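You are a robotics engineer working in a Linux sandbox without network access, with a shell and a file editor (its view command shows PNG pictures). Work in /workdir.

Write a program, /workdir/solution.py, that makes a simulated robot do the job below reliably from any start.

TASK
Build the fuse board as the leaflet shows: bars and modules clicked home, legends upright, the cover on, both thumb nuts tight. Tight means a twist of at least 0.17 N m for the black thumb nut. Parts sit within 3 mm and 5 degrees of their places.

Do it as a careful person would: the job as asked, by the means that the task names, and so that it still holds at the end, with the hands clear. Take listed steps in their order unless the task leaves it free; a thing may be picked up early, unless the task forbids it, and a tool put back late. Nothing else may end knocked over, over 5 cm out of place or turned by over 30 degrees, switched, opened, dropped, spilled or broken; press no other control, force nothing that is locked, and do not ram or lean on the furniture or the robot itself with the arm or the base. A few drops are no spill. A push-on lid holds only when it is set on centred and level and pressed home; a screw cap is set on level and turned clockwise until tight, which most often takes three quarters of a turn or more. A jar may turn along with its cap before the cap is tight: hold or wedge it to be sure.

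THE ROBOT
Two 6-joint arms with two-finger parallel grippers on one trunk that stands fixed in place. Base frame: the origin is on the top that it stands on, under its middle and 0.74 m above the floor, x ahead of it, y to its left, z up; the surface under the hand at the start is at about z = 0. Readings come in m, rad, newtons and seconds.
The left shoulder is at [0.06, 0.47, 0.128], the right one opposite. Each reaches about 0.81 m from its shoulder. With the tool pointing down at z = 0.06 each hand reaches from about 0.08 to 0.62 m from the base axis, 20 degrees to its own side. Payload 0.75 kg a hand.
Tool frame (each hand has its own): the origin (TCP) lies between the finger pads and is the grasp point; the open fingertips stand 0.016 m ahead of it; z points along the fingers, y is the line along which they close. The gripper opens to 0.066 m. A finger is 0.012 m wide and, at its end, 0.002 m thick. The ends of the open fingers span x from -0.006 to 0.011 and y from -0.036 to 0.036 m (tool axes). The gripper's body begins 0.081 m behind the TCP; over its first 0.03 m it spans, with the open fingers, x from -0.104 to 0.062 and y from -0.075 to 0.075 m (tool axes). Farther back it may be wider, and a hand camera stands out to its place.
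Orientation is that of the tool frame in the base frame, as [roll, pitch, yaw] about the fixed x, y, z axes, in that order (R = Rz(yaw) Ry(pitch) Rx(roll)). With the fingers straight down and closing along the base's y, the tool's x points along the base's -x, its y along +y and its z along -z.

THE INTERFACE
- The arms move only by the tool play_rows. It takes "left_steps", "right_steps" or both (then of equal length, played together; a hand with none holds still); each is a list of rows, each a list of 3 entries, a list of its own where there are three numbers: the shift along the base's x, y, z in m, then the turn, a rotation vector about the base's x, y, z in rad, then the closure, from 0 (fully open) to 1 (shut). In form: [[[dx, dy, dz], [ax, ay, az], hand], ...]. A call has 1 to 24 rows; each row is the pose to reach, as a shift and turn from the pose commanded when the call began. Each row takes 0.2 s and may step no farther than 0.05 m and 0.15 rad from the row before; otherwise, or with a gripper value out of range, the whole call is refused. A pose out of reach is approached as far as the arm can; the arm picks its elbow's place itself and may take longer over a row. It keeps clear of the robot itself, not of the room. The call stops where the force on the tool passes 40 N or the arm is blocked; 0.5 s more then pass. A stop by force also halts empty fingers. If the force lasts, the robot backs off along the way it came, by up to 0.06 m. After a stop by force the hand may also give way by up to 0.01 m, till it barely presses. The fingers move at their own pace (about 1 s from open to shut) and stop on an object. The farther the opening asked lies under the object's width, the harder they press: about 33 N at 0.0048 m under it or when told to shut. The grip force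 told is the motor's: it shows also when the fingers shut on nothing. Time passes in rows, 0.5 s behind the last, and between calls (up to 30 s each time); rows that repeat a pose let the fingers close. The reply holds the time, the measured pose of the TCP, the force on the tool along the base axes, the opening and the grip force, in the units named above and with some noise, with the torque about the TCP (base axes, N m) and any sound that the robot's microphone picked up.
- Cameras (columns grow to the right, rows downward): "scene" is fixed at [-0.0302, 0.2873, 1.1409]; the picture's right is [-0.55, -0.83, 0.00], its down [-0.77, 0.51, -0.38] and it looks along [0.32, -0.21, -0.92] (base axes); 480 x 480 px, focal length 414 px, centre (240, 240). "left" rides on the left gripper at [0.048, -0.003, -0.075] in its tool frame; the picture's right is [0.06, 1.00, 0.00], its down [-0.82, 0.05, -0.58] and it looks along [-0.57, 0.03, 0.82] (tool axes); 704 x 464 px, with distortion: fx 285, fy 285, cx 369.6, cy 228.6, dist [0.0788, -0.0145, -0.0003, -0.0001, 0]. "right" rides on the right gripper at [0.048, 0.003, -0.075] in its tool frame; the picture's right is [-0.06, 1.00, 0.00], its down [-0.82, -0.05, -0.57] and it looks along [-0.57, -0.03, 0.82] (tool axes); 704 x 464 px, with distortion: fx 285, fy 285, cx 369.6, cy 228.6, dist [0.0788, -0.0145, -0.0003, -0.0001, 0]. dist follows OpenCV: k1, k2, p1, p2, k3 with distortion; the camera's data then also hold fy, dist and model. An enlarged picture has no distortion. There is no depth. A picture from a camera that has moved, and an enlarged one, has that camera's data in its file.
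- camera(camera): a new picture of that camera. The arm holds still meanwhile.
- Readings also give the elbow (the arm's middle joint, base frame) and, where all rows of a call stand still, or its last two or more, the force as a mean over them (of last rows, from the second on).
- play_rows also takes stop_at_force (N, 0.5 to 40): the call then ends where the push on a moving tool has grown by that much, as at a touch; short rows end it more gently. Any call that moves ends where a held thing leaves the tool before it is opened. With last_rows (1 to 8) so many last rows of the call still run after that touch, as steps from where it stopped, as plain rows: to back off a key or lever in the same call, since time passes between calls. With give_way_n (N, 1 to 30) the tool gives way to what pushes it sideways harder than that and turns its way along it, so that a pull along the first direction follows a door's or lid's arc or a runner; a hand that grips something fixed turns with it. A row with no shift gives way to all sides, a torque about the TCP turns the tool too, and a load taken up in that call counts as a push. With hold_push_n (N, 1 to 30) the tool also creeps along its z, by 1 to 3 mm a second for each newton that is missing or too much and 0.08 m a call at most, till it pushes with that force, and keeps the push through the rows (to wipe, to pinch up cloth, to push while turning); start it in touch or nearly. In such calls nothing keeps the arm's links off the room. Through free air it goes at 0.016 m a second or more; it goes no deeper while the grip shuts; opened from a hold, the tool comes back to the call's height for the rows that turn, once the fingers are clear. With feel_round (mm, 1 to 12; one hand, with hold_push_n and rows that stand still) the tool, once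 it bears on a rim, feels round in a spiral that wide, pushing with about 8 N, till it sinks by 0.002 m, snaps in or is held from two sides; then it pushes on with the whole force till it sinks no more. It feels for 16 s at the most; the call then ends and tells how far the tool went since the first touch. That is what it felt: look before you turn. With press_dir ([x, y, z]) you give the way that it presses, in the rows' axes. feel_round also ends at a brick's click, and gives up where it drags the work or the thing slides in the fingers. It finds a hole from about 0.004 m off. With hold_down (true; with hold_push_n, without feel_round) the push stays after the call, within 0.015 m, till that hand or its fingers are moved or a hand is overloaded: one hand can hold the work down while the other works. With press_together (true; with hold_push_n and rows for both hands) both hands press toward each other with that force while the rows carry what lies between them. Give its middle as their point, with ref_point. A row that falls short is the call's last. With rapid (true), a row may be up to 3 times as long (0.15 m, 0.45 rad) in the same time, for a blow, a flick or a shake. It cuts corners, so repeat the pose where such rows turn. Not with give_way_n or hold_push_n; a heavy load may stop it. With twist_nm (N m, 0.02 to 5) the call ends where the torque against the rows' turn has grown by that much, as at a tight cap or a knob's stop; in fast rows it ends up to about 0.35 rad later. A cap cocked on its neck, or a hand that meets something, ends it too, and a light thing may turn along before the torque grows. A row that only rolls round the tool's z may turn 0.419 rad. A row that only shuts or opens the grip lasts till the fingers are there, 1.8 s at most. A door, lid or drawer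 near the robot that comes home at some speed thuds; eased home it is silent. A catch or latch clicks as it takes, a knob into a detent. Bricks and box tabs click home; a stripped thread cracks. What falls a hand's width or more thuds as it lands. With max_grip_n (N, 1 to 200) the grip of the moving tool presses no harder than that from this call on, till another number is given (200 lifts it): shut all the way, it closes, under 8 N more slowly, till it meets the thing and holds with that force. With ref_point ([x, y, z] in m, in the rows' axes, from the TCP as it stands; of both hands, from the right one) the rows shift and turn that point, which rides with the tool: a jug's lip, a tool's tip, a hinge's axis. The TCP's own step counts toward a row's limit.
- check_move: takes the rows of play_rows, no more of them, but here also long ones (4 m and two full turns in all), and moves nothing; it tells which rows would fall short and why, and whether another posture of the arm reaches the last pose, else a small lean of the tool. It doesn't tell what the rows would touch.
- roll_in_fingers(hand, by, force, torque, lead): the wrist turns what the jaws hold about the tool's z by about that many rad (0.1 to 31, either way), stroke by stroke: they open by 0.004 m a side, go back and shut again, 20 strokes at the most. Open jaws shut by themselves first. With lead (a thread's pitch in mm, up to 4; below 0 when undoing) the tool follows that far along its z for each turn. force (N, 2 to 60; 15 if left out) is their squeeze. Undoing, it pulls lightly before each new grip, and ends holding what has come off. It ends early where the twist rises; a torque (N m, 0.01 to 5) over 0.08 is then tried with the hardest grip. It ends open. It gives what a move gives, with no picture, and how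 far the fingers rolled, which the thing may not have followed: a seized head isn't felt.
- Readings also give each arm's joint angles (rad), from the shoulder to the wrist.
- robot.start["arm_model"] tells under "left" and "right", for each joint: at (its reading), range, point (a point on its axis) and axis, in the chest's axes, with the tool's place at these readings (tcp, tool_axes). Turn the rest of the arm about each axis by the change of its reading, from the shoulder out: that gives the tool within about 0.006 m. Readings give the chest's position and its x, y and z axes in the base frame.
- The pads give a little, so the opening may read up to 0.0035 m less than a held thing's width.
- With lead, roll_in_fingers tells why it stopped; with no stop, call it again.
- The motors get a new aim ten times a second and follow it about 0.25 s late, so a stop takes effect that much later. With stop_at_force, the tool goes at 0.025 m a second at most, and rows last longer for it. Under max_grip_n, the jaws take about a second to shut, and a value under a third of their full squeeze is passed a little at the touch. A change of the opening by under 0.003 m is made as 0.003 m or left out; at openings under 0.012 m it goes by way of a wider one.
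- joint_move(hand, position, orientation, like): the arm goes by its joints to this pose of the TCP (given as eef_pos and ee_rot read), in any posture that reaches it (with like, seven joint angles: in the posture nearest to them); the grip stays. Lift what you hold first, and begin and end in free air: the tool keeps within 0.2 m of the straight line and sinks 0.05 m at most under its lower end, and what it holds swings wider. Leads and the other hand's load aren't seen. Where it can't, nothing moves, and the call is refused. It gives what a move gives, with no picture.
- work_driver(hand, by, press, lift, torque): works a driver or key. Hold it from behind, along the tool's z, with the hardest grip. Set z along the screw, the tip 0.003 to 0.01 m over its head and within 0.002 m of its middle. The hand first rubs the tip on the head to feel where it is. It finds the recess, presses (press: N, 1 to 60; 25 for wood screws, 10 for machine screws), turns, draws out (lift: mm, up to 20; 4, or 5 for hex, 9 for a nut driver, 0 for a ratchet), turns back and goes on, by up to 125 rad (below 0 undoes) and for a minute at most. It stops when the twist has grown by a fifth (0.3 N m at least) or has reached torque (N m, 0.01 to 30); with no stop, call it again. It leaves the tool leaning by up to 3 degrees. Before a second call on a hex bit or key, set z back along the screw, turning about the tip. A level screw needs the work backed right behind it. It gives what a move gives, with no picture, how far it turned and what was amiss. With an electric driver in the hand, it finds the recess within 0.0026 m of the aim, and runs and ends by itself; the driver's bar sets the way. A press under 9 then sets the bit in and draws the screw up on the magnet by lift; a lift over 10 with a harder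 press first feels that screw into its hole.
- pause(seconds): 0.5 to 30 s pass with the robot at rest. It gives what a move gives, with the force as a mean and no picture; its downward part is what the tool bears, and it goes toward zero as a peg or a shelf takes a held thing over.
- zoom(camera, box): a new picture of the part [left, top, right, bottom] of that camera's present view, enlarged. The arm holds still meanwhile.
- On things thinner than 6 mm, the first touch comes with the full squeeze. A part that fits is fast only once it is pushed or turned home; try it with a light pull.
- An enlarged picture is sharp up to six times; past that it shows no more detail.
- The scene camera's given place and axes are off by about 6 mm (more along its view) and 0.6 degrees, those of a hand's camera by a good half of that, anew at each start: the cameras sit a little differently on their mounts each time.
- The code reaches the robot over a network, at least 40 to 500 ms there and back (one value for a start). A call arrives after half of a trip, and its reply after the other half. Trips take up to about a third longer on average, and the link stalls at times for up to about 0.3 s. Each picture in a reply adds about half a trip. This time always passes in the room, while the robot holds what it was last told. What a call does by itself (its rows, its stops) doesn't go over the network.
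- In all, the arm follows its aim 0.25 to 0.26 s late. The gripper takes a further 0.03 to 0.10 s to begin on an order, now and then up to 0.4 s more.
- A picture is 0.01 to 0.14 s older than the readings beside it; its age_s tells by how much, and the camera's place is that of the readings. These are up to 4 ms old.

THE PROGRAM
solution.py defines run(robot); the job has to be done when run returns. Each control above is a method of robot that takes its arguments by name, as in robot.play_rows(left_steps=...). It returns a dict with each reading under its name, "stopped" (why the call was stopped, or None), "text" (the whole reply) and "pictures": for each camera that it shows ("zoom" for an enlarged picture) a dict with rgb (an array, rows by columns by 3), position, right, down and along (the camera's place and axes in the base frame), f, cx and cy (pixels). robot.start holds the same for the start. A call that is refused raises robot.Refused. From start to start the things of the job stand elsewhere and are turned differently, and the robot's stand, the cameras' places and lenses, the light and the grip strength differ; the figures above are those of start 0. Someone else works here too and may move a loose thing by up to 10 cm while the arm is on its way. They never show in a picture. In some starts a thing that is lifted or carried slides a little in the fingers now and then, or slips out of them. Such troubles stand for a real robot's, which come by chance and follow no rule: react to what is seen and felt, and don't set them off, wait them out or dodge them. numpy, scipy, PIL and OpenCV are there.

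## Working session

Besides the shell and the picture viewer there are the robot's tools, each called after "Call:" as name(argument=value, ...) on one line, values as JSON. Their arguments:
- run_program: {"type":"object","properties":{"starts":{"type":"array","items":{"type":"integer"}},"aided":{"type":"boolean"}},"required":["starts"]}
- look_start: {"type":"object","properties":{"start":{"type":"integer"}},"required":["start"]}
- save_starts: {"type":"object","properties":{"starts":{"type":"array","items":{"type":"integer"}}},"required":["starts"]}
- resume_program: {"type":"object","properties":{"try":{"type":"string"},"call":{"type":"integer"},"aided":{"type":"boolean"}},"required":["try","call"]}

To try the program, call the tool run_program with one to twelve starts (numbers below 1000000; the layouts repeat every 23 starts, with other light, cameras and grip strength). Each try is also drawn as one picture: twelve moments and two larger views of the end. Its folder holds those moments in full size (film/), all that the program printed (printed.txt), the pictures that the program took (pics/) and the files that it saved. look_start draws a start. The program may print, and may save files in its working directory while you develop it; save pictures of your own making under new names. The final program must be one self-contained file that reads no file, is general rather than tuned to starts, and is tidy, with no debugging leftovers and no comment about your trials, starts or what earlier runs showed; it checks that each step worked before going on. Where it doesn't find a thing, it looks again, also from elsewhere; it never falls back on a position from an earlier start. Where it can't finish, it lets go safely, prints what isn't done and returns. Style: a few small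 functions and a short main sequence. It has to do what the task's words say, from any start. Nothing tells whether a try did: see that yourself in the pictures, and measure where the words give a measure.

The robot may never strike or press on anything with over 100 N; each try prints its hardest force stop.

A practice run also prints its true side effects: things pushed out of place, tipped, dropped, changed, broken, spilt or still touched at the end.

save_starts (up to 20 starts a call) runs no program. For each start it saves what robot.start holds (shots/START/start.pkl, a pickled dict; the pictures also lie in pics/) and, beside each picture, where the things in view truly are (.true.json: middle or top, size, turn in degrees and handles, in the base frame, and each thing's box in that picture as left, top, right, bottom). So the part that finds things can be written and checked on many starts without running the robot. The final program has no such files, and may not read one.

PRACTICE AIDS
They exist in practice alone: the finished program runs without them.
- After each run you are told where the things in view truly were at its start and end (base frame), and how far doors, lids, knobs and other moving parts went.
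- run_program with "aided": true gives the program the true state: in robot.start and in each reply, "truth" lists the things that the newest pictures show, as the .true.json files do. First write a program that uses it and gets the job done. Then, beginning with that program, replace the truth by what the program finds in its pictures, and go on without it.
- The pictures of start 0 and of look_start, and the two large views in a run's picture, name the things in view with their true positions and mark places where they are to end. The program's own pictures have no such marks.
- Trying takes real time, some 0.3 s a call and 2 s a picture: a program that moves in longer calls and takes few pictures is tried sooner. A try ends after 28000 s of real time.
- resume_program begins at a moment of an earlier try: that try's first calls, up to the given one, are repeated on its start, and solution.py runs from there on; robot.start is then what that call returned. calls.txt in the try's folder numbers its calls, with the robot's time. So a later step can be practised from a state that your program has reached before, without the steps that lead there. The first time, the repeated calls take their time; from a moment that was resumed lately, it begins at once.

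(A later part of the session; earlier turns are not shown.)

```bash
cd /workdir && cat src/f_bench.py src/g_find.py
```

```text
# ---------------------------------------------------------------- the bench, and ways through it

MAT_TOP, CRUISE = .009, .105


class Bench:
    """Both arms, the box and the parts that have been found."""

    def __init__(self, robot):
        self.arms, self.box, self.parts = [Arm(robot, "left"), Arm(robot, "right")], None, []
        self.lost_at, self.whim, self.rng = None, 0, np.random.default_rng(0)

    def other(self, arm):
        return self.arms[arm is self.arms[0]]

    def floors(self):
        return [(MAT, self.box), (TABLE, self.box)]

    def assembly(self):
        return [(BOX, self.box)] + [(part.kind.shape, part.T) for part in self.parts if part.seated]

    def loose(self, but=None):
        return [part for part in self.parts if not part.seated and part not in (but, *(arm.held for arm in self.arms))]

    def obstacles(self, but=None):
        return self.assembly() + [(part.kind.shape, part.T) for part in self.loose(but)] + [(LEAFLET, self.box)]

    def things(self, but=None):
        """Shape and pose of all that is known to rest on the bench."""
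        return [] if self.box is None else self.obstacles(but) + self.floors()


def hand(T, opening):
    return [(fingers(round(opening / MM), .6), T), (PALM, T)]


def load(arm, T):
    return [(arm.held.kind.shape, T @ inv(arm.grip))] if arm.held else []


def limbs(arm, q):
    base = arm.frames(q, arm.error)[0] @ arm.shoulder
    return [(shape, base @ T) for shape, T in zip(ARM_LINKS, links(q))]


def body(arm, q):
    """Shape and pose of the hand, of what it holds and of the arm's links."""
    T = arm.tool(q)
    return hand(T, arm.opening) + load(arm, T) + limbs(arm, q)


def trunk(arm):
    return [(TRUNK, arm.frames(arm.q, arm.error)[0])]


def clearance(some, others, enough=.02):
    """The narrowest gap between two lists of things; wider gaps than enough are not measured."""
    for (a, A), (b, B) in itertools.product(some, others):
        T = inv(B) @ A
        middle, half = apply(T, a.middle), abs(T[:3, :3]) @ (a.high - a.low) / 2
        if (abs(middle - b.middle) < half + (b.high - b.low) / 2 + enough).all():
            for shape, points in ((b, apply(T, a.frame)), (a, apply(inv(T), b.frame))):
                points = points[(abs(points - shape.middle) < (shape.high - shape.low) / 2 + max(enough, 0)).all(1)]
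                enough = shape.outside(points).min(initial=enough)
    return enough


def own_room(arm, q, opening):
    """How much farther than need be the hand keeps from the robot's body, both truly and by the robot's own reckoning."""
    T, reckoned = arm.tool(q), [(TRUNK, np.eye(4)), (ARM_LINKS[0], arm.shoulder @ links(q)[0])]
    return min(clearance(hand(T, opening) + load(arm, T), trunk(arm), .025), clearance(hand(arm.told(q), opening), reckoned, .025)) - .007


def lowest(things):
    return min(apply(T, shape.frame)[:, 2].min() for shape, T in things)


def between(arm, stops, shift, turn):
    """Joint readings from stop to stop, so close that the tool moves by about this shift or turn."""
    path = []
    for a, b in zip(stops, stops[1:]):
        poses = [arm.told(a + (b - a) * t) for t in np.linspace(0, 1, 9)]
        n = int(8 * max(max(apart(A, B) / [shift, turn]) for A, B in zip(poses, poses[1:]))) + 1
        path += [a + (b - a) * (k + 1) / n for k in range(n)]
    return path


def route(bench, arm, start, goal):
    """Stops of a free way from start to goal, grown from both ends: wide of everything, and high up except near the ends."""
    obstacles, rng = bench.things() + body(bench.other(arm), bench.other(arm).q), np.random.default_rng(0)

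    def room(q):
        things = body(arm, q)
        return np.array([lowest(things[:-2]), min(clearance(things, obstacles), own_room(arm, q, arm.opening) + .008)])

    def free(a, b, climb):
        for q in rng.permutation(between(arm, [a, b], .015, .08)):
            needs = [there + apart(T, arm.tool(q)) @ [1, .05] * np.array([climb, .08]) for T, there in ends]
            if (room(q) < np.min([*needs, [CRUISE, .016]], axis=0) - [.003, .0015]).any():
                return False
        return True

    ends, trees = [(arm.tool(q), room(q)) for q in (start, goal)], ([[start]], [[goal]])
    if free(start, goal, .7):
        return [start, goal]
    for attempt in range(600):
        tree, climb, wild = trees[attempt % 2], .7 * (attempt < 400), min(attempt // 2, 10) / 10 * rng.random()
        way = tree[rng.integers(len(tree))][:3]
        step = wild * rng.normal([0, 0, .04, 0, 0, 0], [.08, .08, .04, .3, .3, .3])
        step[2] += (1 - wild) * max(0, CRUISE + .015 - room(way[-1])[0])
        q = arm.solve(moved(arm.tool(way[-1]), step))
        if q is not None and free(way[-1], q, climb):
            tree.append(way + [q])
            if free(trees[0][-1][-1], trees[1][-1][-1], climb):
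                return trees[0][-1] + trees[1][-1][::-1]
    raise Setback(f"no free way for the {arm.side} arm")


def travel(bench, arm, goal):
    path = between(arm, route(bench, arm, arm.q, goal), .04, .12)
    arm.move(path + path[-1:])


def park(bench, arm):
    """Takes the arm out of the other's way."""
    goal = arm.joints(pose([.28, .92 * arm.shoulder[1, 3], .3], rot(Y * np.pi)))
    if abs(goal - arm.q).max() > .1:
        travel(bench, arm, goal)


# ---------------------------------------------------------------- finding things

TOLERANCE = [.14, .04, .021] + np.linalg.norm(TINTS[:, 1:], axis=1, keepdims=True) * [0, .16, .13]
CELL = 4 * MM


class Part:
    def __init__(self, kind, T):
        self.kind, self.T, self.seated, self.sure = kind, T, False, False


def misfit(tints, shade):
    """How far each tint is from each paint, in any light between full and its shade."""
    d = abs(tints[:, None] - np.float32(shade[:, None, None] / 2 * X + TINTS))
    d[..., 0] = np.maximum(d[..., 0] - .3 - abs(shade[:, None]) / 2, 0)
    return ((d / np.float32(TOLERANCE)) ** 2).sum(-1)


class Sight:
    """A view at half size, as evidence: what each pixel looks like, and how well the known things explain it."""

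    def __init__(self, view, things):
        self.view, self.free, self.pixel = view, view.free[:-1:2, ::2] > 0, view.T[2, 3] / view.f * 2
        self.size, self.free = np.array(self.free.shape[::-1]), self.free.ravel()
        uv = np.mgrid[:self.size[1], :self.size[0]][::-1].reshape(2, -1).T * 2 + .5
        image = cv2.resize(view.image[:2 * self.size[1]], self.size, interpolation=cv2.INTER_AREA)
        self.rays, tints = view.rays(uv), (np.log(image.reshape(-1, 3) - 6) @ TO_TINT).astype(np.float32)
        ground = view.T[:3, 3] + self.rays * (view.T[2, 3] - .02) / np.maximum(-self.rays[:, 2:], .01)
        self.free &= (abs(ground[:, :2] - [.35, .03]) < [.33, .56]).all(1)
        self.far, self.paint, _ = cast(view.T[:3, 3], self.rays, things)
        tints -= self.white(tints)
        self.match = 1 / (1 + (misfit(tints, self.shade(tints)) / 5) ** 2)
        self.match[:, PAINT["unknown"]] = self.match[:, PAINT["mat"]:PAINT["wood"] + 1].max(1)
        self.add([])

    def add(self, things):
        far, paint, _ = cast(self.view.T[:3, 3], self.rays, things)
        self.paint, self.far = np.where(far < self.far, paint, self.paint), np.minimum(far, self.far)
        self.explained = self.match[np.arange(len(self.paint)), self.paint]

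    def worth(self, shape, T):
        """The area that a thing at this pose would explain anew."""
        far, paint, _ = cast(self.view.T[:3, 3], self.rays, [(shape, T)])
        cells = np.flatnonzero(self.free & (far < self.far + 3 * MM))
        return (self.match[cells, paint[cells]] - self.explained[cells]).sum()

    def hints(self, kind, size):
        """How much each pixel hints at the middle of an unknown patch of the kind's colour; wide patches count for less."""
        hint = (self.match[:, kind.key] - self.explained).clip(0) ** 2 * self.free
        middle, around = (self.blur(hint, k * size) for k in (1, 5))
        return middle ** 3 * self.pixel ** 2 / (around + .01)

    def blur(self, values, size):
        return cv2.blur(values.reshape(self.size[::-1]), (int(size / self.pixel) + 1,) * 2).ravel()

    def shade(self, tints):
        """How much darker than they should be the box, the mat and the table are around each pixel."""
        off = tints - TINTS[self.paint]
        weight = self.free * (self.paint < 3) / (1 + ((off / TOLERANCE[self.paint])[:, 1:] ** 2).sum(1) / 4) ** 2
        return self.blur(weight * off[:, 0], .04) / (self.blur(weight, .04) + .03)

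    def white(self, tints):
        """The tint of white here: that which makes most of the view white, mat or wood, best where it should be."""
        some = np.random.default_rng(0).choice(len(tints), 500, p=(self.free + 1e-6) / (self.free + 1e-6).sum())
        tints, paint = tints[some], self.paint[some]
        guesses = np.vstack([(tints[:120, None] - TINTS[:3]).reshape(-1, 3), [4.8, .1, .03]]).astype(np.float32)
        guesses = guesses[(abs(guesses[:, 1:] - [.1, .03]) < [.3, .08]).all(1)]
        d = (((tints - guesses[:, None])[:, :, None] - TINTS[:3]) ** 2 / (TOLERANCE[:3] + [.15, 0, 0]) ** 2).sum(-1)
        votes = (np.where(np.arange(3) == paint[:, None], 1, .5) / (1 + d / 2)).max(2).sum(1)
        return guesses[np.argsort(-votes)[:5]].mean(0)


def likeness(sights, kind, poses, count):
    """For each pose: the area that a part there would explain anew, and the share of it that has the right colour."""
    shape = kind.shape
    P, normals, paint, area = surface(shape, count)
    sums, classes = np.zeros((4, len(poses), 2)), np.c_[np.ones(len(P)), paint == kind.key].astype(np.float32)
    for sight in sights:
        view = sight.view
        T = (inv(view.T) @ poses).astype(np.float32)
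        uv = view.pixels(T[:, :3, :3] @ shape.middle + T[:, :3, 3])
        margin = view.f * shape.radius / np.maximum(T[:, 2, 3:], .01)
        near = np.flatnonzero((abs(uv - sight.size) < sight.size + margin).all(1))
        C = (T[near, :3, :3] @ P.T.astype(np.float32) + T[near, :3, 3:]).transpose(0, 2, 1)
        u, v = np.clip(view.pixels(C) / 2 + .25, 0, sight.size - 1).astype(int).transpose(2, 0, 1)
        cells, far = v * sight.size[0] + u, np.linalg.norm(C, axis=2)
        eyes = -np.einsum("nij,ni->nj", T[near, :3, :3], T[near, :3, 3])
        facing = np.maximum(eyes @ normals.T - (P * normals).sum(1), 0) / far
        shown = facing * (sight.free[cells] & (sight.far[cells] > far - 3 * MM))
        sums[:, near] += np.array([shown * sight.match[cells, paint], shown * sight.explained[cells], shown,
                                   shown / (facing.sum(1, keepdims=True) + 1e-9)]) @ classes
    match, explained, seen, views = sums
    right = match / (seen + 1e-6)
    return (match - explained)[:, 0] * area / (views[:, 0] + .7) * right[:, 1], right.min(1)


def height_map(things):
    """The height of the highest thing over each cell of the bench, with its walls drawn in by a cell."""
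    xy, eye = np.mgrid[0:.7:CELL, -.7:.7:CELL].transpose(1, 2, 0), np.array([.35, 0, 60])
    rays = np.c_[xy.reshape(-1, 2), np.zeros(xy[..., 0].size)] - eye
    rays /= np.linalg.norm(rays, axis=1, keepdims=True)
    heights = (eye[2] + cast(eye, rays, things)[0] * rays[:, 2]).clip(0).reshape(xy.shape[:2])
    return cv2.erode(heights, np.ones((2, 2)))


def grounded(poses, shape, heights):
    """The poses, raised or lowered till the shape rests on the height map."""
    P = (poses[:, :3, :3] @ surface(shape, 200)[0].T + poses[:, :3, 3:]).transpose(1, 0, 2)
    i, j = (np.clip((P[k] + .7 * k) / CELL + .5, 0, heights.shape[k] - 1).astype(int) for k in (0, 1))
    poses[:, 2, 3] += (heights[i, j] - P[2]).max(1)
    return poses


def guesses(sights, kind, rests, heights, rng, count=8000):
    """Resting poses that lay the kind's telling colour on patches of that colour which nothing explains."""
    P, _, paint, _ = surface(kind.shape, 1000)
    P = P[paint == kind.key]
    hints = np.cumsum(np.concatenate([sight.hints(kind, 2 * np.median(P.std(0))) for sight in sights]))
    pixels = np.searchsorted(hints, rng.uniform(0, hints[-1], count))
    rays = np.vstack([s.rays for s in sights])[pixels]
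    eyes = np.repeat([s.view.T[:3, 3] for s in sights], [len(s.rays) for s in sights], axis=0)[pixels]
    poses = np.tile(np.eye(4), (count, 1, 1))
    poses[:, :3, :3] = Rotation.from_rotvec(rng.uniform(0, 2 * np.pi, (count, 1)) * Z).as_matrix() @ rng.choice(rests, count)
    marks = P.mean(0) + (rng.choice(P, count) - P.mean(0)) * rng.random((count, 1))
    marks = np.einsum("nij,nj->ni", poses[:, :3, :3], marks)
    z = MAT_TOP + marks[:, 2] - (poses[:, 2, :3] @ kind.shape.frame[::5].T).min(1)
    poses[:, :3, 3] = eyes + rays * ((z - eyes[:, 2]) / rays[:, 2].clip(max=-.2))[:, None] - marks
    return grounded(poses, kind.shape, heights)


def distinct(poses, scores, shape, most):
    """Indices of the best poses that differ from each other."""
    middles, scores, kept = poses[:, :3, :3] @ shape.middle + poses[:, :3, 3], scores.copy(), []
    while len(kept) < most and scores.max() > 0:
        k = scores.argmax()
        far = np.linalg.norm(middles - middles[k], axis=1) / shape.radius
        alike = abs((poses[:, :3, :3] * poses[k, :3, :3]).sum(1)).min(1) > .9
        scores *= np.where(far > 1, 1, np.where(alike & (far < .3), 0, .82))
        kept.append(k)
    return kept


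def candidates(sights, kind, rests, heights, rng):
    """Likely poses of a kind, by colour alone: many guesses, the best of them bettered step by step."""
    shape, poses = kind.shape, guesses(sights, kind, rests, heights, rng)
    scores = likeness(sights, kind, poses, 200)[0]
    for most, size in ((120, 1), (90, .8), (60, .6), (40, .4), (30, .3), (24, .2)):
        kept = distinct(poses, scores, shape, most)
        if not kept:
            return []
        poses = np.repeat(poses[kept], 1200 // most, axis=0)
        steps = rng.normal(0, size, (len(poses), 6)) * np.r_[[shape.radius / 7] * 3, .2, .2, .2]
        steps[(rng.random(len(poses)) < .7) | (shape.radius > .1), 3:5] = 0
        steps[::1200 // most] = 0
        middles = poses[:, :3, :3] @ shape.middle + poses[:, :3, 3]
        poses[:, :3, :3] = Rotation.from_rotvec(steps[:, 3:]).as_matrix() @ poses[:, :3, :3]
        poses[:, :3, 3] = middles + steps[:, :3] - poses[:, :3, :3] @ shape.middle
        scores = likeness(sights, kind, grounded(poses, shape, heights), 300)[0] * usual(kind, poses)
    return list(poses[distinct(poses, scores, shape, 8 + 4 * len(kind.seats))])


def usual(kind, poses):
    """Less than 1 for poses that lean, or that the kind does not like to rest in."""
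    up = poses[..., 2, :3]
    return (1 - .4 * np.arccos(abs(up).max(-1).clip(0, 1))) * np.where((up @ np.array(kind.rests)[:, 2].T).max(-1) > .7, 1, .7)


def variants(kind):
    """Moves that leave a part looking much the same: half turns within its bounds, and slides along it."""
    shape, axes = kind.shape, (0 * Z, Y, X, Z)[:4 if kind.folds == 1 else 2]
    turns = [pose(shape.middle, rot(axis * np.pi)) @ pose(-shape.middle) for axis in axes]
    return turns + [pose(way * .1 * X * (shape.high - shape.low)) for way in (-1, 1)]


def fit_part(views, shape, T, others, cov):
    """The pose of one thing by its edges, and the share of them that is matched."""
    middle = pose(apply(T, shape.middle))
    found, _, share = fit(views, [(shape, T)], others, middle, cov)
    return found @ inv(middle) @ T, share


def best_sights(sights, shape, T, most=3):
    """The sights that show the thing largest."""
    P = apply(T, shape.frame[::7])
    size = np.array([v.sees(v.project(P)).mean() ** 2 * v.f / np.linalg.norm(v.T[:3, 3] - P.mean(0))
                     for v in (sight.view for sight in sights)])
    return [sights[k] for k in np.argsort(-size)[:most] if size[k] > 0]


def right_way_up(view, T):
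    """A grommet's pose, turned over if the view shows its grooved foot where its flat top should be, or the reverse."""
    rise = normalised(apply(inv(T), view.T[:3, 3]) - GROMMET.middle)[2]
    face = view.project(apply(T, np.array(lattice(range(-9, 10), np.arange(-4, 4.1, .25), [25 * (rise > 0)])) * MM))
    plain = abs(rise) > .45 and view.sees(face).all() and np.ptp(face[:33], axis=0).max() > 8
    shades = np.median(view.colours(face.reshape(19, 33, 2)).mean(-1), axis=0)
    return T @ variants(KINDS[0])[1] if plain and (np.ptp(np.log(shades)) > .19) == (rise > 0) else T


def confirm(sights, kind, T, others, doubt=1):
    """Fits a guessed pose by its edges, and takes the variant of it that looks best; gives the share matched too."""
    sights, shape = best_sights(sights, kind.shape, T), kind.shape
    cov = doubt ** 2 * spread(2 + shape.radius / MM / 30, 6 / doubt ** .5)
    for _ in range(2):
        T, share = fit_part([sight.view for sight in sights], shape, T, others, cov)
        if share < .2:
            break
        if shape is GROMMET:
            return right_way_up(sights[0].view, T), share
        poses = np.array([T @ move for move in variants(kind)])
        best = np.argmax([sum(sight.worth(shape, P) for sight in sights) for P in poses] * usual(kind, poses))
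        T = poses[best]
        if best == 0:
            break
    return T, share


def levelled(shape, T):
    """The pose, made level if it nearly is."""
    up = np.round(T[2, :3])
    tilt = np.cross(T[:3, :3] @ up, Z)
    if np.linalg.norm(up) > 1 or np.linalg.norm(tilt) > 4 * DEG:
        return T
    return moved(T @ pose(shape.middle), np.r_[0, 0, 0, tilt]) @ pose(-shape.middle)


def choose(sights, pool, things, heights, wanted):
    """Takes from a pool of (kind, pose) those that hold up, the most deserving first."""
    queue = [[np.inf, kind, T, None] for kind, T in pool]
    while queue:
        entry = queue.pop(np.argmax([entry[0] for entry in queue]))
        merit, kind, T, share = entry
        gain, right = np.ravel(likeness(sights, kind, T[None], 2000))
        if kind not in wanted or right < .43 or gain < .05 * np.sort(kind.shape.high - kind.shape.low)[1:].prod():
            continue
        afloat = T[2, 3] - grounded(np.array([T]), kind.shape, heights)[0, 2, 3]
        now = gain * usual(kind, T) * (share or .6) ** 2 / (1 + (afloat / .01) ** 2)
        if now < .9 * merit:
            queue.append([now, kind, T, share])
        elif share is None:
            T, share = confirm(sights, kind, T, things)
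            FOUND(kind.name, T, share, gain, right)
            queue += [[np.inf, kind, T, share]] * int(share * right > .16 or share > .25)
        else:
            FOUND("=> " + kind.name, T, share, gain, right)
            wanted.remove(kind)
            things.append((kind.shape, T))
            for sight in sights:
                sight.add(things[-1:])
            yield Part(kind, levelled(kind.shape, T) if kind is not BOX_KIND else T)


def discover(views, things, wanted):
    """Looks in the views for these kinds (one entry a part), beside the known things. Gives the parts found."""
    sights, found, rng = [Sight(view, things) for view in views], [], np.random.default_rng(len(things))
    things, wanted = list(things), list(wanted)
    for turn, colours in enumerate(("white", "red yellow purple blue green orange", "shell grey black", None, None)):
        kinds = [kind for kind in dict.fromkeys(wanted) if not colours or kind.key in map(PAINT.get, colours.split())]
        heights, pool = height_map(things) if kinds else None, []
        for kind in kinds:
            rests = kind.rests + (ON_X + ON_Y + UPSIDE_DOWN) * int(turn == 4 and kind.shape.radius < .08)
            pool += [(kind, T) for T in candidates(sights, kind, rests, heights, rng)]
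        found += choose(sights, pool, things, heights, wanted)
    return found
```

```bash
cd /workdir && cat src/h_look.py src/i_plan.py
```

```text
# ---------------------------------------------------------------- looking

SIGHT_LINE = rot(-Y * 13 * DEG)


def snap(arm, points=None):
    """An enlarged picture of the points, or of all the space before the fingers; its pose is in the tool frame."""
    size = np.array(arm.eye.free.shape[::-1])
    uv = np.array([[150, 0], [590, 0]]) if points is None else arm.eye.pixels(apply(inv(arm.tool() @ arm.mount), points))
    low, high = uv.min(0).clip(0, size), uv.max(0).clip(0, size)
    half = size / 2 * np.clip(max((high - low + 40) / size), .3, .98)
    middle = np.clip((low + high) / 2, half, size - half)
    view = View(arm.robot.zoom(camera=arm.side, box=np.r_[middle - half, middle + half].astype(int).tolist())["pictures"]["zoom"])
    view.T = arm.mount
    return view


def place_view(bench, arm, view):
    """Gives the view its pose on the bench, and masks the robot in it."""
    other, view.T = bench.other(arm), arm.tool() @ arm.mount
    robot = [(fingers(round(arm.opening / MM), 1.2), arm.tool()), *hand(other.tool(), other.opening),
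             *limbs(other, other.q), *trunk(arm)]
    view.hide(apply(inv(view.T) @ T, corners) for shape, T in robot for corners in shape.corners)
    return view


def calibrate(bench, arm, view):
    """Corrects the view's pose, and the arm's errors, by the box and what is seated in it; gives the share matched."""
    doubt, built, T = arm.expect(), bench.assembly(), arm.tool()
    others = bench.things()[len(built):] + [thing for a in bench.arms for thing in load(a, a.tool())]
    if outline(place_view(bench, arm, view), built, others)[5].sum() < 800:
        return 0
    found, doubt, share = fit([view], built, others, T, doubt)
    LOG("cal", arm.side, share, gap(found, T) / U)
    if share > .3:
        arm.learn(T @ inv(found) @ T, doubt)
        view.T = arm.tool() @ arm.mount
    return share


def look(bench, arm, points=None):
    view = snap(arm, points)
    calibrate(bench, arm, view)
    return view


def find_camera(arm, view):
    """Puts the camera where the open fingertips in its picture say that it sits on the hand."""
    T, doubt, share = fit([view], [(FINGERTIPS, np.eye(4))], [], np.eye(4), arm.mount_doubt, rounds=4)
    LOG("mount", share, T[:3, 3] / MM)
    if share > .25:
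        arm.mount, arm.mount_doubt = inv(T) @ arm.mount, doubt + spread(.2, .01)


def viewpoint(bench, arm, point, distance, slant=(0, 0), rolls=range(-180, 180, 20)):
    """Joint readings at which the camera sees the point from this far, slanted from above as near as it can be."""
    found, toward = [], (arm.shoulder[:3, 3] - point) * [1, 1, 0]
    for lean, roll in itertools.product((0, .15, .3, .5, .8), rolls):
        back = np.r_[slant, 1] + lean * toward / np.linalg.norm(toward)
        back /= np.linalg.norm(back)
        R = rot(np.cross(Z, back) / np.sinc(np.arccos(back[2]) / np.pi)) @ rot(Z * roll * DEG) @ rot(Y * np.pi) @ SIGHT_LINE.T
        q = arm.solve(pose(point + distance * back - R @ arm.mount[:3, 3], R))
        if q is not None:
            found.append((6 * lean + abs(q - arm.q).max(), q))
    for _, q in sorted(found, key=lambda f: f[0]):
        if clearance(body(arm, q), bench.things()) > .019 and own_room(arm, q, arm.opening) > .012:
            return q
    raise Setback(f"the {arm.side} arm finds no place to look from")


def look_from(bench, arm, *where):
    travel(bench, arm, viewpoint(bench, arm, *where))
    return snap(arm)


def align(bench, arm, point):
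    """Seeks the box about this point, and calibrates the arm and its camera against it. Tells whether that held up."""
    arm.forget()
    view, side = look_from(bench, arm, point, .38, (0, 0), (-15, 0, 15)), np.sign(arm.shoulder[1, 3])
    find_camera(arm, view)
    boxes = [part.T for part in discover([place_view(bench, arm, view)], [], [BOX_KIND, COVER_KIND]) if part.kind is BOX_KIND]
    if not boxes:
        return False
    if bench.box is None:
        bench.box = pose([*boxes[0][:2, 3], MAT_TOP], rot(Z * np.arctan2(*boxes[0][1::-1, 0])))
    arm.learn(bench.box @ inv(boxes[0]) @ arm.tool(), spread(2, .5))
    calibrate(bench, arm, view)
    for slant, roll in (((-.3, .3 * side), -90), ((.1, .3 * side), -150), ((-.4, 0), 30)):
        view = look_from(bench, arm, bench.box[:3, 3], .24, slant, side * roll + np.array([-20, 0, 20]))
        find_camera(arm, view)
        if calibrate(bench, arm, view) < .38:
            return False
        SHOW("align", view, bench)
    return True


def find_box(bench):
    """Calibrates both arms against the box, and centres the bench's frame on the robot."""
    for arm in bench.arms:
        park(bench, bench.other(arm))
        for x, y in ((.32, .03), (.3, -.06), (.3, .12), (.25, 0), (.38, 0)):
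            if arm is bench.arms[0]:
                bench.box = None
            if align(bench, arm, np.array([x, y, 0])):
                break
        else:
            raise Setback("the box is not found")
        if arm is bench.arms[0]:
            arm.error[16], height = 0, arm.error[16]
            bench.box = inv(arm.frames(arm.q, arm.error)[0]) @ bench.box
            arm.error[14:18] = 0, 0, height, 0


def search(bench, views):
    """Adds the missing parts that these views show."""
    missing = [kind for kind in KINDS for _ in range(len(kind.seats) - sum(part.kind is kind for part in bench.parts))]
    found = discover(views, bench.things(), missing)
    bench.parts += found
    SHOW("search", views, bench)
    return found


def survey(bench):
    """Looks over the whole bench for the missing parts, from other sides each time."""
    views, slant = [], bench.rng.uniform([-.25, -.2], [.1, .2]) * bool(bench.parts)
    for arm in bench.arms[::-1]:
        park(bench, bench.other(arm))
        for x, y in ((.47, .1), (.32, .12), (.17, .14), (.17, .33), (.32, .38), (.47, .38)):
            views.append(look_from(bench, arm, np.array([x, y * np.sign(arm.shoulder[1, 3]), .02]), .36, slant, (-15, 0, 15)))
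            calibrate(bench, arm, views[-1])
    search(bench, views)


def nearest_arm(bench, point):
    arm = bench.arms[int(point[1] < 0)]
    park(bench, bench.other(arm))
    return arm


def search_about(bench, point):
    """Looks from three sides for the missing parts near a point."""
    arm, views = nearest_arm(bench, point), []
    for slant in [(-.3, 0), (.1, .3), (.1, -.3)] + bench.rng.uniform(-.1, .1, (3, 2)):
        views.append(look_from(bench, arm, point, .3, slant))
        calibrate(bench, arm, views[-1])
    for part in search(bench, views):
        part.sure = True


def locate(bench, kind, seat):
    """The loose part of this kind at the seat, else the leftmost.

    One that is missing is sought where it was last, then all over, and then with all loose parts told apart anew.
    """
    if bench.lost_at is not None:
        point, bench.lost_at = bench.lost_at, None
        search_about(bench, point)
    for attempt in range(4):
        parts = [part for part in bench.loose() if part.kind is kind]
        if parts:
            return max(parts, key=lambda part: part.T[1, 3] + (apart(part.T, seat)[0] < .04))
        if attempt == 2:
            bench.parts = [part for part in bench.parts if part.seated or part.kind is COVER_KIND]
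        if attempt < 3:
            survey(bench)
    raise Setback(f"no {kind.name} is to be seen")


def lose(bench, part):
    bench.parts.remove(part)
    bench.lost_at = apply(part.T, part.kind.shape.middle) * [1, 1, 0] + .02 * Z


def measure(views, part, others):
    """The part's pose in these views, if it is about where it should be; else None."""
    sights, found = [Sight(view, others) for view in views], []
    for doubt in (1, 3):
        T, share = confirm(sights, part.kind, part.T, others, doubt)
        right = likeness(sights, part.kind, T[None], 2000)[1][0]
        SHOW("part", views[0], [(part.kind.shape, T)], others, part.kind.name, share, right, gap(part.T, T) / U)
        found += [(share * right / doubt ** .15, T)] * int(share > .2 and right > .25 or share > .38 and right > .1)
        if share > .4 and right > .6:
            break
    return max(found, key=first, default=(0, None))[1]


def see_part(bench, arm, part, *earlier_views):
    """Measures a part that lies before the hand, or that the other hand offers. Gives the view."""
    shape, giver, before = part.kind.shape, bench.other(arm), part.T
    view = look(bench, arm, apply(part.T, shape.middle) + block(-1, 1, -1, 1, 0, 0) * (shape.radius + .01))
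    T = measure([view, *earlier_views], part, bench.things(part))
    if giver.held is part:
        part.T = before if T is None else T
        giver.grip = inv(part.T) @ before @ giver.grip
    elif T is None:
        lose(bench, part)
        raise Setback(f"the {part.kind.name} is not where it was")
    else:
        T, ray = levelled(shape, T), normalised(apply(T, shape.middle) - view.T[:3, 3])
        height = clearance([(shape, T)], bench.floors())
        part.T = shifted(T, ray * height / 2) if abs(height) < .004 else T
    if apart(before, part.T)[1] > 25 * DEG:
        raise Setback(f"the {part.kind.name} lies otherwise than it seemed")
    return view


def see_aslant(bench, arm, part, axis, *earlier_views):
    """Measures a part from above and from the side: along this level axis, from the end that is nearer to the arm."""
    shape, side = part.kind.shape, axis * np.sign(axis @ (arm.shoulder - part.T)[:3, 3])
    travel(bench, arm, viewpoint(bench, arm, apply(part.T, shape.middle), .14 + 2 * shape.radius, .9 * side[:2]))
    see_part(bench, arm, part, *earlier_views)


def see_load(bench, arm):
    """Measures where the hand is, and how its part lies in it."""
    part, shape, found = arm.held, arm.held.kind.shape, []
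    view = look(bench, arm, apply(arm.tool() @ inv(arm.grip), shape.frame) if shape is COVER else None)
    for doubt in (1, 4):
        cov = spread([1.5 * doubt, .4, 1.5 * doubt], [1, 2.5 * doubt, 1], arm.tool())
        T, share = fit_part([view], shape, arm.tool() @ inv(arm.grip), bench.things(), cov)
        SHOW("load", view, [(shape, T), *bench.assembly()], bench.things()[len(bench.assembly()):], part.kind.name, share, gap(inv(arm.grip), inv(arm.tool()) @ T) / U)
        found.append((share / doubt ** .1, T))
        if share > .45:
            break
    share, T = max(found, key=first)
    if share > .15:
        arm.grip = inv(T) @ arm.tool()
    part.T = arm.tool() @ inv(arm.grip)


# ---------------------------------------------------------------- planning

PAD = np.array([4, 0, 10]) * MM
Pick = namedtuple("Pick", "arm grasp opening")
Move = namedtuple("Move", "pick goal seats handover", defaults=[None])


class Grasp:
    """A way to hold a part: the tool's pose G in the part's frame, the width between the pads, and how poor it is."""

    def __init__(self, G, width, cost=0):
        self.G, self.width, self.cost = G, width, cost


@lru_cache(None)
def grasps(kind):
    found, pad = [], PAD * [kind is not NUT_KIND, 1, 1]
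    for axis, width, points in kind.pinches:
        for point, angle, y in itertools.product(np.array(points) * MM, range(0, 360, 10), (axis, -axis)):
            z = rot(axis * angle * DEG) @ (X if axis[2] else Z)
            R = np.array([np.cross(y, z), y, z]).T
            G = pose(point - R @ pad, R)
            if clearance(hand(G, (width + 4) * MM), [(kind.shape, np.eye(4))], MM) > .5 * MM:
                found.append(Grasp(G, width * MM, 15 * np.linalg.norm(point - np.array(points[0]) * MM)))
    return found


def lean(T):
    """The angle by which the tool points away from straight down."""
    return np.arccos(np.clip(-T[2, 2], -1, 1))


def strain(arm, T):
    """How near to its limits the arm is at this tool pose."""
    q = arm.solve(T, .08)
    return np.inf if q is None else .3 * (((2 * q - LOWEST - HIGHEST) / (HIGHEST - LOWEST)) ** 4).sum()


def passable(arm, poses, opening, things, margin, slack=0):
    """Whether the arm can take these tool poses with its fingers this far from the things; slack eases all limits."""
    for T in poses:
        q, (tips, palm) = arm.solve(T, .02 if slack else .08), hand(T, opening)
        if (q is None or clearance([tips], things, margin) < margin - slack
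                or clearance([palm, *limbs(arm, q)], things, MM) < -slack or own_room(arm, q, opening) < -2 * slack):
            return False
    return True


def hovers(T, opening):
    """The high and the low pose from which the hand looks before it goes to T."""
    low = T @ pose(-.028 * Z)
    up = Z - .6 * T[:3, 2] * [1, 1, 0]
    return shifted(low, up * max(.02, CRUISE - lowest(hand(low, opening)))), low


def over(bench, kind, target, height):
    """The part's pose at this height on its way to the target; a module comes at a slant, to lie close to the last."""
    return shifted(target, height * Z + kind.on_rail * bench.box[:3, 0] * (1.25 * height ** 2 + .05 * height - MM))


def release_opening(width):
    return max(.014, width + .005)


class Planner:
    """Seeks moves for one part, toward its seat, on the bench as it is now."""

    def __init__(self, bench, part, seat):
        self.bench, self.part, self.kind, self.shape, self.seat = bench, part, part.kind, part.kind.shape, seat
        self.obstacles, self.floors, self.things = bench.obstacles(part), bench.floors(), bench.things(part)
        self.targets, self.insertion, self.spots = map(lru_cache(None), (self.targets, self.insertion, self.spots))

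    def opening(self, arm, grasp, T, slack=0):
        """How wide the hand opens to take the part at pose T by this grasp, or None if it cannot."""
        tool = shifted(T, -Z * clearance([(self.shape, T)], self.floors, 0)) @ grasp.G
        if not passable(arm, [tool], grasp.width + .01, self.floors, .7 * MM, slack):
            return None
        for more, margin in ((.018, .003), (.012, .002), (.007, .001)):
            opening = min(.066, max(.015, grasp.width + more))
            high, low = hovers(tool, opening)
            way = [tool, tool @ pose(-.012 * Z), low, moved(low, gap(low, high) / 3), high, shifted(tool, .015 * Z), shifted(tool, .04 * Z)]
            if passable(arm, way, opening, self.obstacles, margin, slack):
                return opening

    def picks(self, T, later=lambda arm, grasp: 0, serves=lambda arm, grasp: True):
        """The ways that serve to take the part from pose T, best first, counting what each costs later on."""
        options = [(arm, grasp) for grasp in grasps(self.kind) if lean(T @ grasp.G) < 50 * DEG
                   for arm in self.bench.arms if later(arm, grasp) < np.inf]
        costs = [grasp.cost + lean(T @ grasp.G) + strain(arm, T @ grasp.G) + later(arm, grasp) for arm, grasp in options]
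        for k in np.argsort(costs + self.bench.whim * self.bench.rng.random(len(costs)))[:np.isfinite(costs).sum()]:
            opening = serves(*options[k]) and self.opening(*options[k], T)
            if opening:
                yield Pick(*options[k], opening)

    def targets(self, arm, grasp):
        """The part's right poses at the seat, each with its cost to the arm at this grasp, best first."""
        poses = [self.seat @ pose(R=rot(Z * 2 * np.pi * k / self.kind.folds)) for k in range(self.kind.folds)]
        steep = lean(grasp.G) < (1 if self.kind is NUT_KIND else 31) * DEG
        return sorted(((1.5 * lean(grasp.G) + strain(arm, T @ grasp.G) if steep else np.inf, T) for T in poses), key=first)

    def clear_way(self, arm, grasp, target, slack=0):
        """Whether the hand has room to bring the part to the target and to let go there."""
        way = [over(self.bench, self.kind, target, height) @ grasp.G for height in (0, .01, .03, CRUISE - target[2, 3])]
        return all(passable(arm, way, opening, self.things, MM, slack) for opening in (grasp.width - .003, release_opening(grasp.width)))

    def insertion(self, arm, grasp):
        """The move's end if the arm can seat the part by this grasp: a list of one pose, else of none."""
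        return next(([T] for cost, T in self.targets(arm, grasp) if cost < np.inf and self.clear_way(arm, grasp, T)), [])

    def seat_is_free(self):
        others = [(part.kind.shape, part.T) for part in self.bench.loose(self.part)]
        return (clearance([(self.shape, shifted(self.seat, height * Z)) for height in (0, .02)], others) > MM
                and any(self.insertion(arm, grasp) for grasp in grasps(self.kind) for arm in self.bench.arms))

    def directly(self, T):
        """The move that takes the part from pose T straight to its seat, or None."""
        for pick in self.picks(T, lambda arm, grasp: self.targets(arm, grasp)[0][0], self.insertion):
            return Move(pick, self.insertion(pick.arm, pick.grasp)[0], True)

    def meeting(self, give, take):
        """A pose in the air at which the part can pass from one hand to the other, or None."""
        a, b = give.grasp.G[:3, 2], take.grasp.G[:3, 2]
        across, down, way = normalised(a - b), normalised(a + b), -Y * np.sign(give.arm.shoulder[1, 3])
        R = np.array([way, -Z, np.cross(way, -Z)]).T @ np.array([across, down, np.cross(across, down)])
        middle = (give.grasp.G[:3, 3] + take.grasp.G[:3, 3]) / 2
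        poses = [pose([x, y, .15], rot(Z * yaw) @ rot(Y * tip) @ R) @ pose(-middle)
                 for x, y, yaw, tip in itertools.product((.25, .31), (-.03, .03), (0, -.4, .4), (0, -.3, .3))]
        for T in sorted(poses, key=lambda T: sum(strain(pick.arm, T @ pick.grasp.G) for pick in (give, take))):
            if all(passable(pick.arm, [T @ pick.grasp.G @ pose(-back * Z) for back in (0, .07)], pick.opening, self.things, .015)
                   for pick in (give, take)):
                return T

    def by_hands(self, T):
        """The move that takes the part from pose T and passes it to the hand that seats it, or None."""
        pairs = []
        for give in itertools.islice(self.picks(T, lambda arm, grasp: -grasp.cost), 40):
            arm = self.bench.other(give.arm)
            for grasp in grasps(self.kind):
                if abs(give.grasp.G[:3, 2] @ grasp.G[:3, 2]) < .6 and self.insertion(arm, grasp):
                    take = Pick(arm, grasp, min(.066, grasp.width + .016))
                    room = clearance(hand(give.grasp.G, give.opening), hand(grasp.G, take.opening), .014)
                    cost = grasp.cost + self.targets(arm, grasp)[0][0] + lean(T @ give.grasp.G) / 2 - 60 * room
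                    pairs += [(cost, give, take)] * int(room > .006)
        for _, give, take in sorted(pairs, key=first)[:40]:
            place = self.meeting(give, take)
            if place is not None:
                return Move(give, self.insertion(take.arm, take.grasp)[0], True, (take, place))

    def spots(self):
        """Level points of the bench with room for the part: the roomiest, and those on its way, first."""
        heights, found = height_map(self.things + trunk(self.bench.arms[0])), []
        room = sum(cv2.distanceTransform(np.uint8(abs(heights - level) < 2 * MM), cv2.DIST_L2, 5) for level in (0, MAT_TOP))
        spots, room = np.c_[np.mgrid[0:.7:CELL, -.7:.7:CELL].reshape(2, -1).T, heights.ravel()], room.ravel() * CELL
        merit = room.clip(0, max(.05, self.shape.radius)) - .08 * np.linalg.norm(spots - (self.part.T + self.seat)[:3, 3] / 2, axis=1)
        merit[(room < min(self.shape.radius, .025)) | (abs(spots[:, :2] - [.31, .03]) > [.19, .45]).any(1)] = -np.inf
        while len(found) < 8 and merit.max() > -np.inf:
            found.append(spots[merit.argmax()])
            merit[np.linalg.norm(spots - found[-1], axis=1) < .06] = -np.inf
        return found

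    def resting_places(self, arm, grasp, rests):
        """Poses on the bench, in one of these rests, at which the arm can leave the part that it holds by this grasp."""
        options, rests = [], [R for R in rests if lean(pose(R=R) @ grasp.G) < 62 * DEG]
        for R, spot in itertools.product(rests, self.spots()):
            foot = pose(-R @ self.shape.middle * [1, 1, 0] - (self.shape.frame @ R[2]).min() * Z, R)
            poses = [pose(spot, rot(Z * yaw * DEG)) @ foot for yaw in range(0, 360, 30)]
            options += enumerate(sorted(poses, key=lambda T: strain(arm, T @ grasp.G)))
        for _, T in sorted(options, key=first):
            tool = T @ grasp.G
            way = [tool, shifted(tool, .03 * Z), shifted(tool, CRUISE * Z), tool @ pose(-.03 * Z)]
            if (passable(arm, way, min(.066, grasp.width + .012), self.things, .002)
                    and clearance([(self.shape, T)], self.floors) > -MM and clearance([(self.shape, T)], self.obstacles) > .008):
                yield T

    def by_the_bench(self, T, rests, onward):
        """The move that takes the part from pose T and leaves it in one of these rests, where onward finds a next move."""
        def later(arm, grasp):
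            least = min(lean(pose(R=R) @ grasp.G) for R in rests)
            return 1.2 * least if least < 62 * DEG else np.inf

        moves = (Move(pick, place, False) for pick in itertools.islice(self.picks(T, later), 5)
                 for place in itertools.islice(self.resting_places(pick.arm, pick.grasp, rests), 20))
        return next((move for move in itertools.islice(moves, 30) if onward(move.goal)), None)

    def soon(self, T):
        return self.directly(T) or self.by_the_bench(T, UPRIGHT, self.directly) or self.by_hands(T)

    def next_move(self):
        """The first move on the shortest way from where the part lies to its seat, or None."""
        return self.soon(self.part.T) or self.by_the_bench(self.part.T, self.kind.rests[::-1], self.soon)

    def pushes(self, way):
        """Arms and tool poses from which the shut fingertips can shove the part by this shift."""
        part, middle = [(self.shape, self.part.T)], apply(self.part.T, self.shape.middle)
        heights = {lowest(part) + .004, np.clip(MAT_TOP + .004, lowest(part) + .004, middle[2] + .002)}
        tilts = [0 * Z] + [rot(Z * a * DEG) @ X * size for a in range(0, 360, 45) for size in (.3, .6)]
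        poses = [pose([*middle[:2], z], rot(tilt) @ rot(Z * yaw * DEG) @ rot(Y * np.pi)) @ pose([-.004, 0, -.015])
                 for z in sorted(heights) for yaw in range(0, 360, 30) for tilt in tilts]
        for cost, arm, T in sorted(((lean(T) + strain(arm, T), arm, T) for arm in self.bench.arms for T in poses), key=first):
            behind = (shifted(T, -normalised(way) * back) for back in np.arange(.008, self.shape.radius + .03, .003) if cost < np.inf)
            T = next((T for T in behind if clearance(hand(T, 0), part, .002) >= .002), None)
            if T is not None and passable(arm, [T, shifted(T, way / 2), shifted(T, way), *hovers(T, 0)], 0, self.things, MM):
                yield arm, T

    def next_shove(self):
        """The arm, its pose and the shift by which a part that cannot be taken is shoved to where it can, or None."""
        T, robot, options = self.part.T, trunk(self.bench.arms[0]), []
        ride = .003 if abs(T[2, :3]).max() > .997 else MAT_TOP
        for heading, length in itertools.product(range(0, 360, 20), (.02, .04)):
            way = rot(Z * heading * DEG) @ X * length
            halfway, after = ([(self.shape, shifted(T, way * share + ride * Z))] for share in (.5, 1))
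            if clearance(halfway + after, self.things + robot, 0) >= 0:
                room = clearance(after, self.obstacles + robot, .04) - .2 * np.linalg.norm(T[:2, 3] + way[:2] - [.3, .03])
                options.append((.05 * self.bench.whim * self.bench.rng.random() - room - any(self.picks(shifted(T, way))), way))
        return next(((arm, T, way) for _, way in sorted(options, key=first) for arm, T in self.pushes(way)), None)
```

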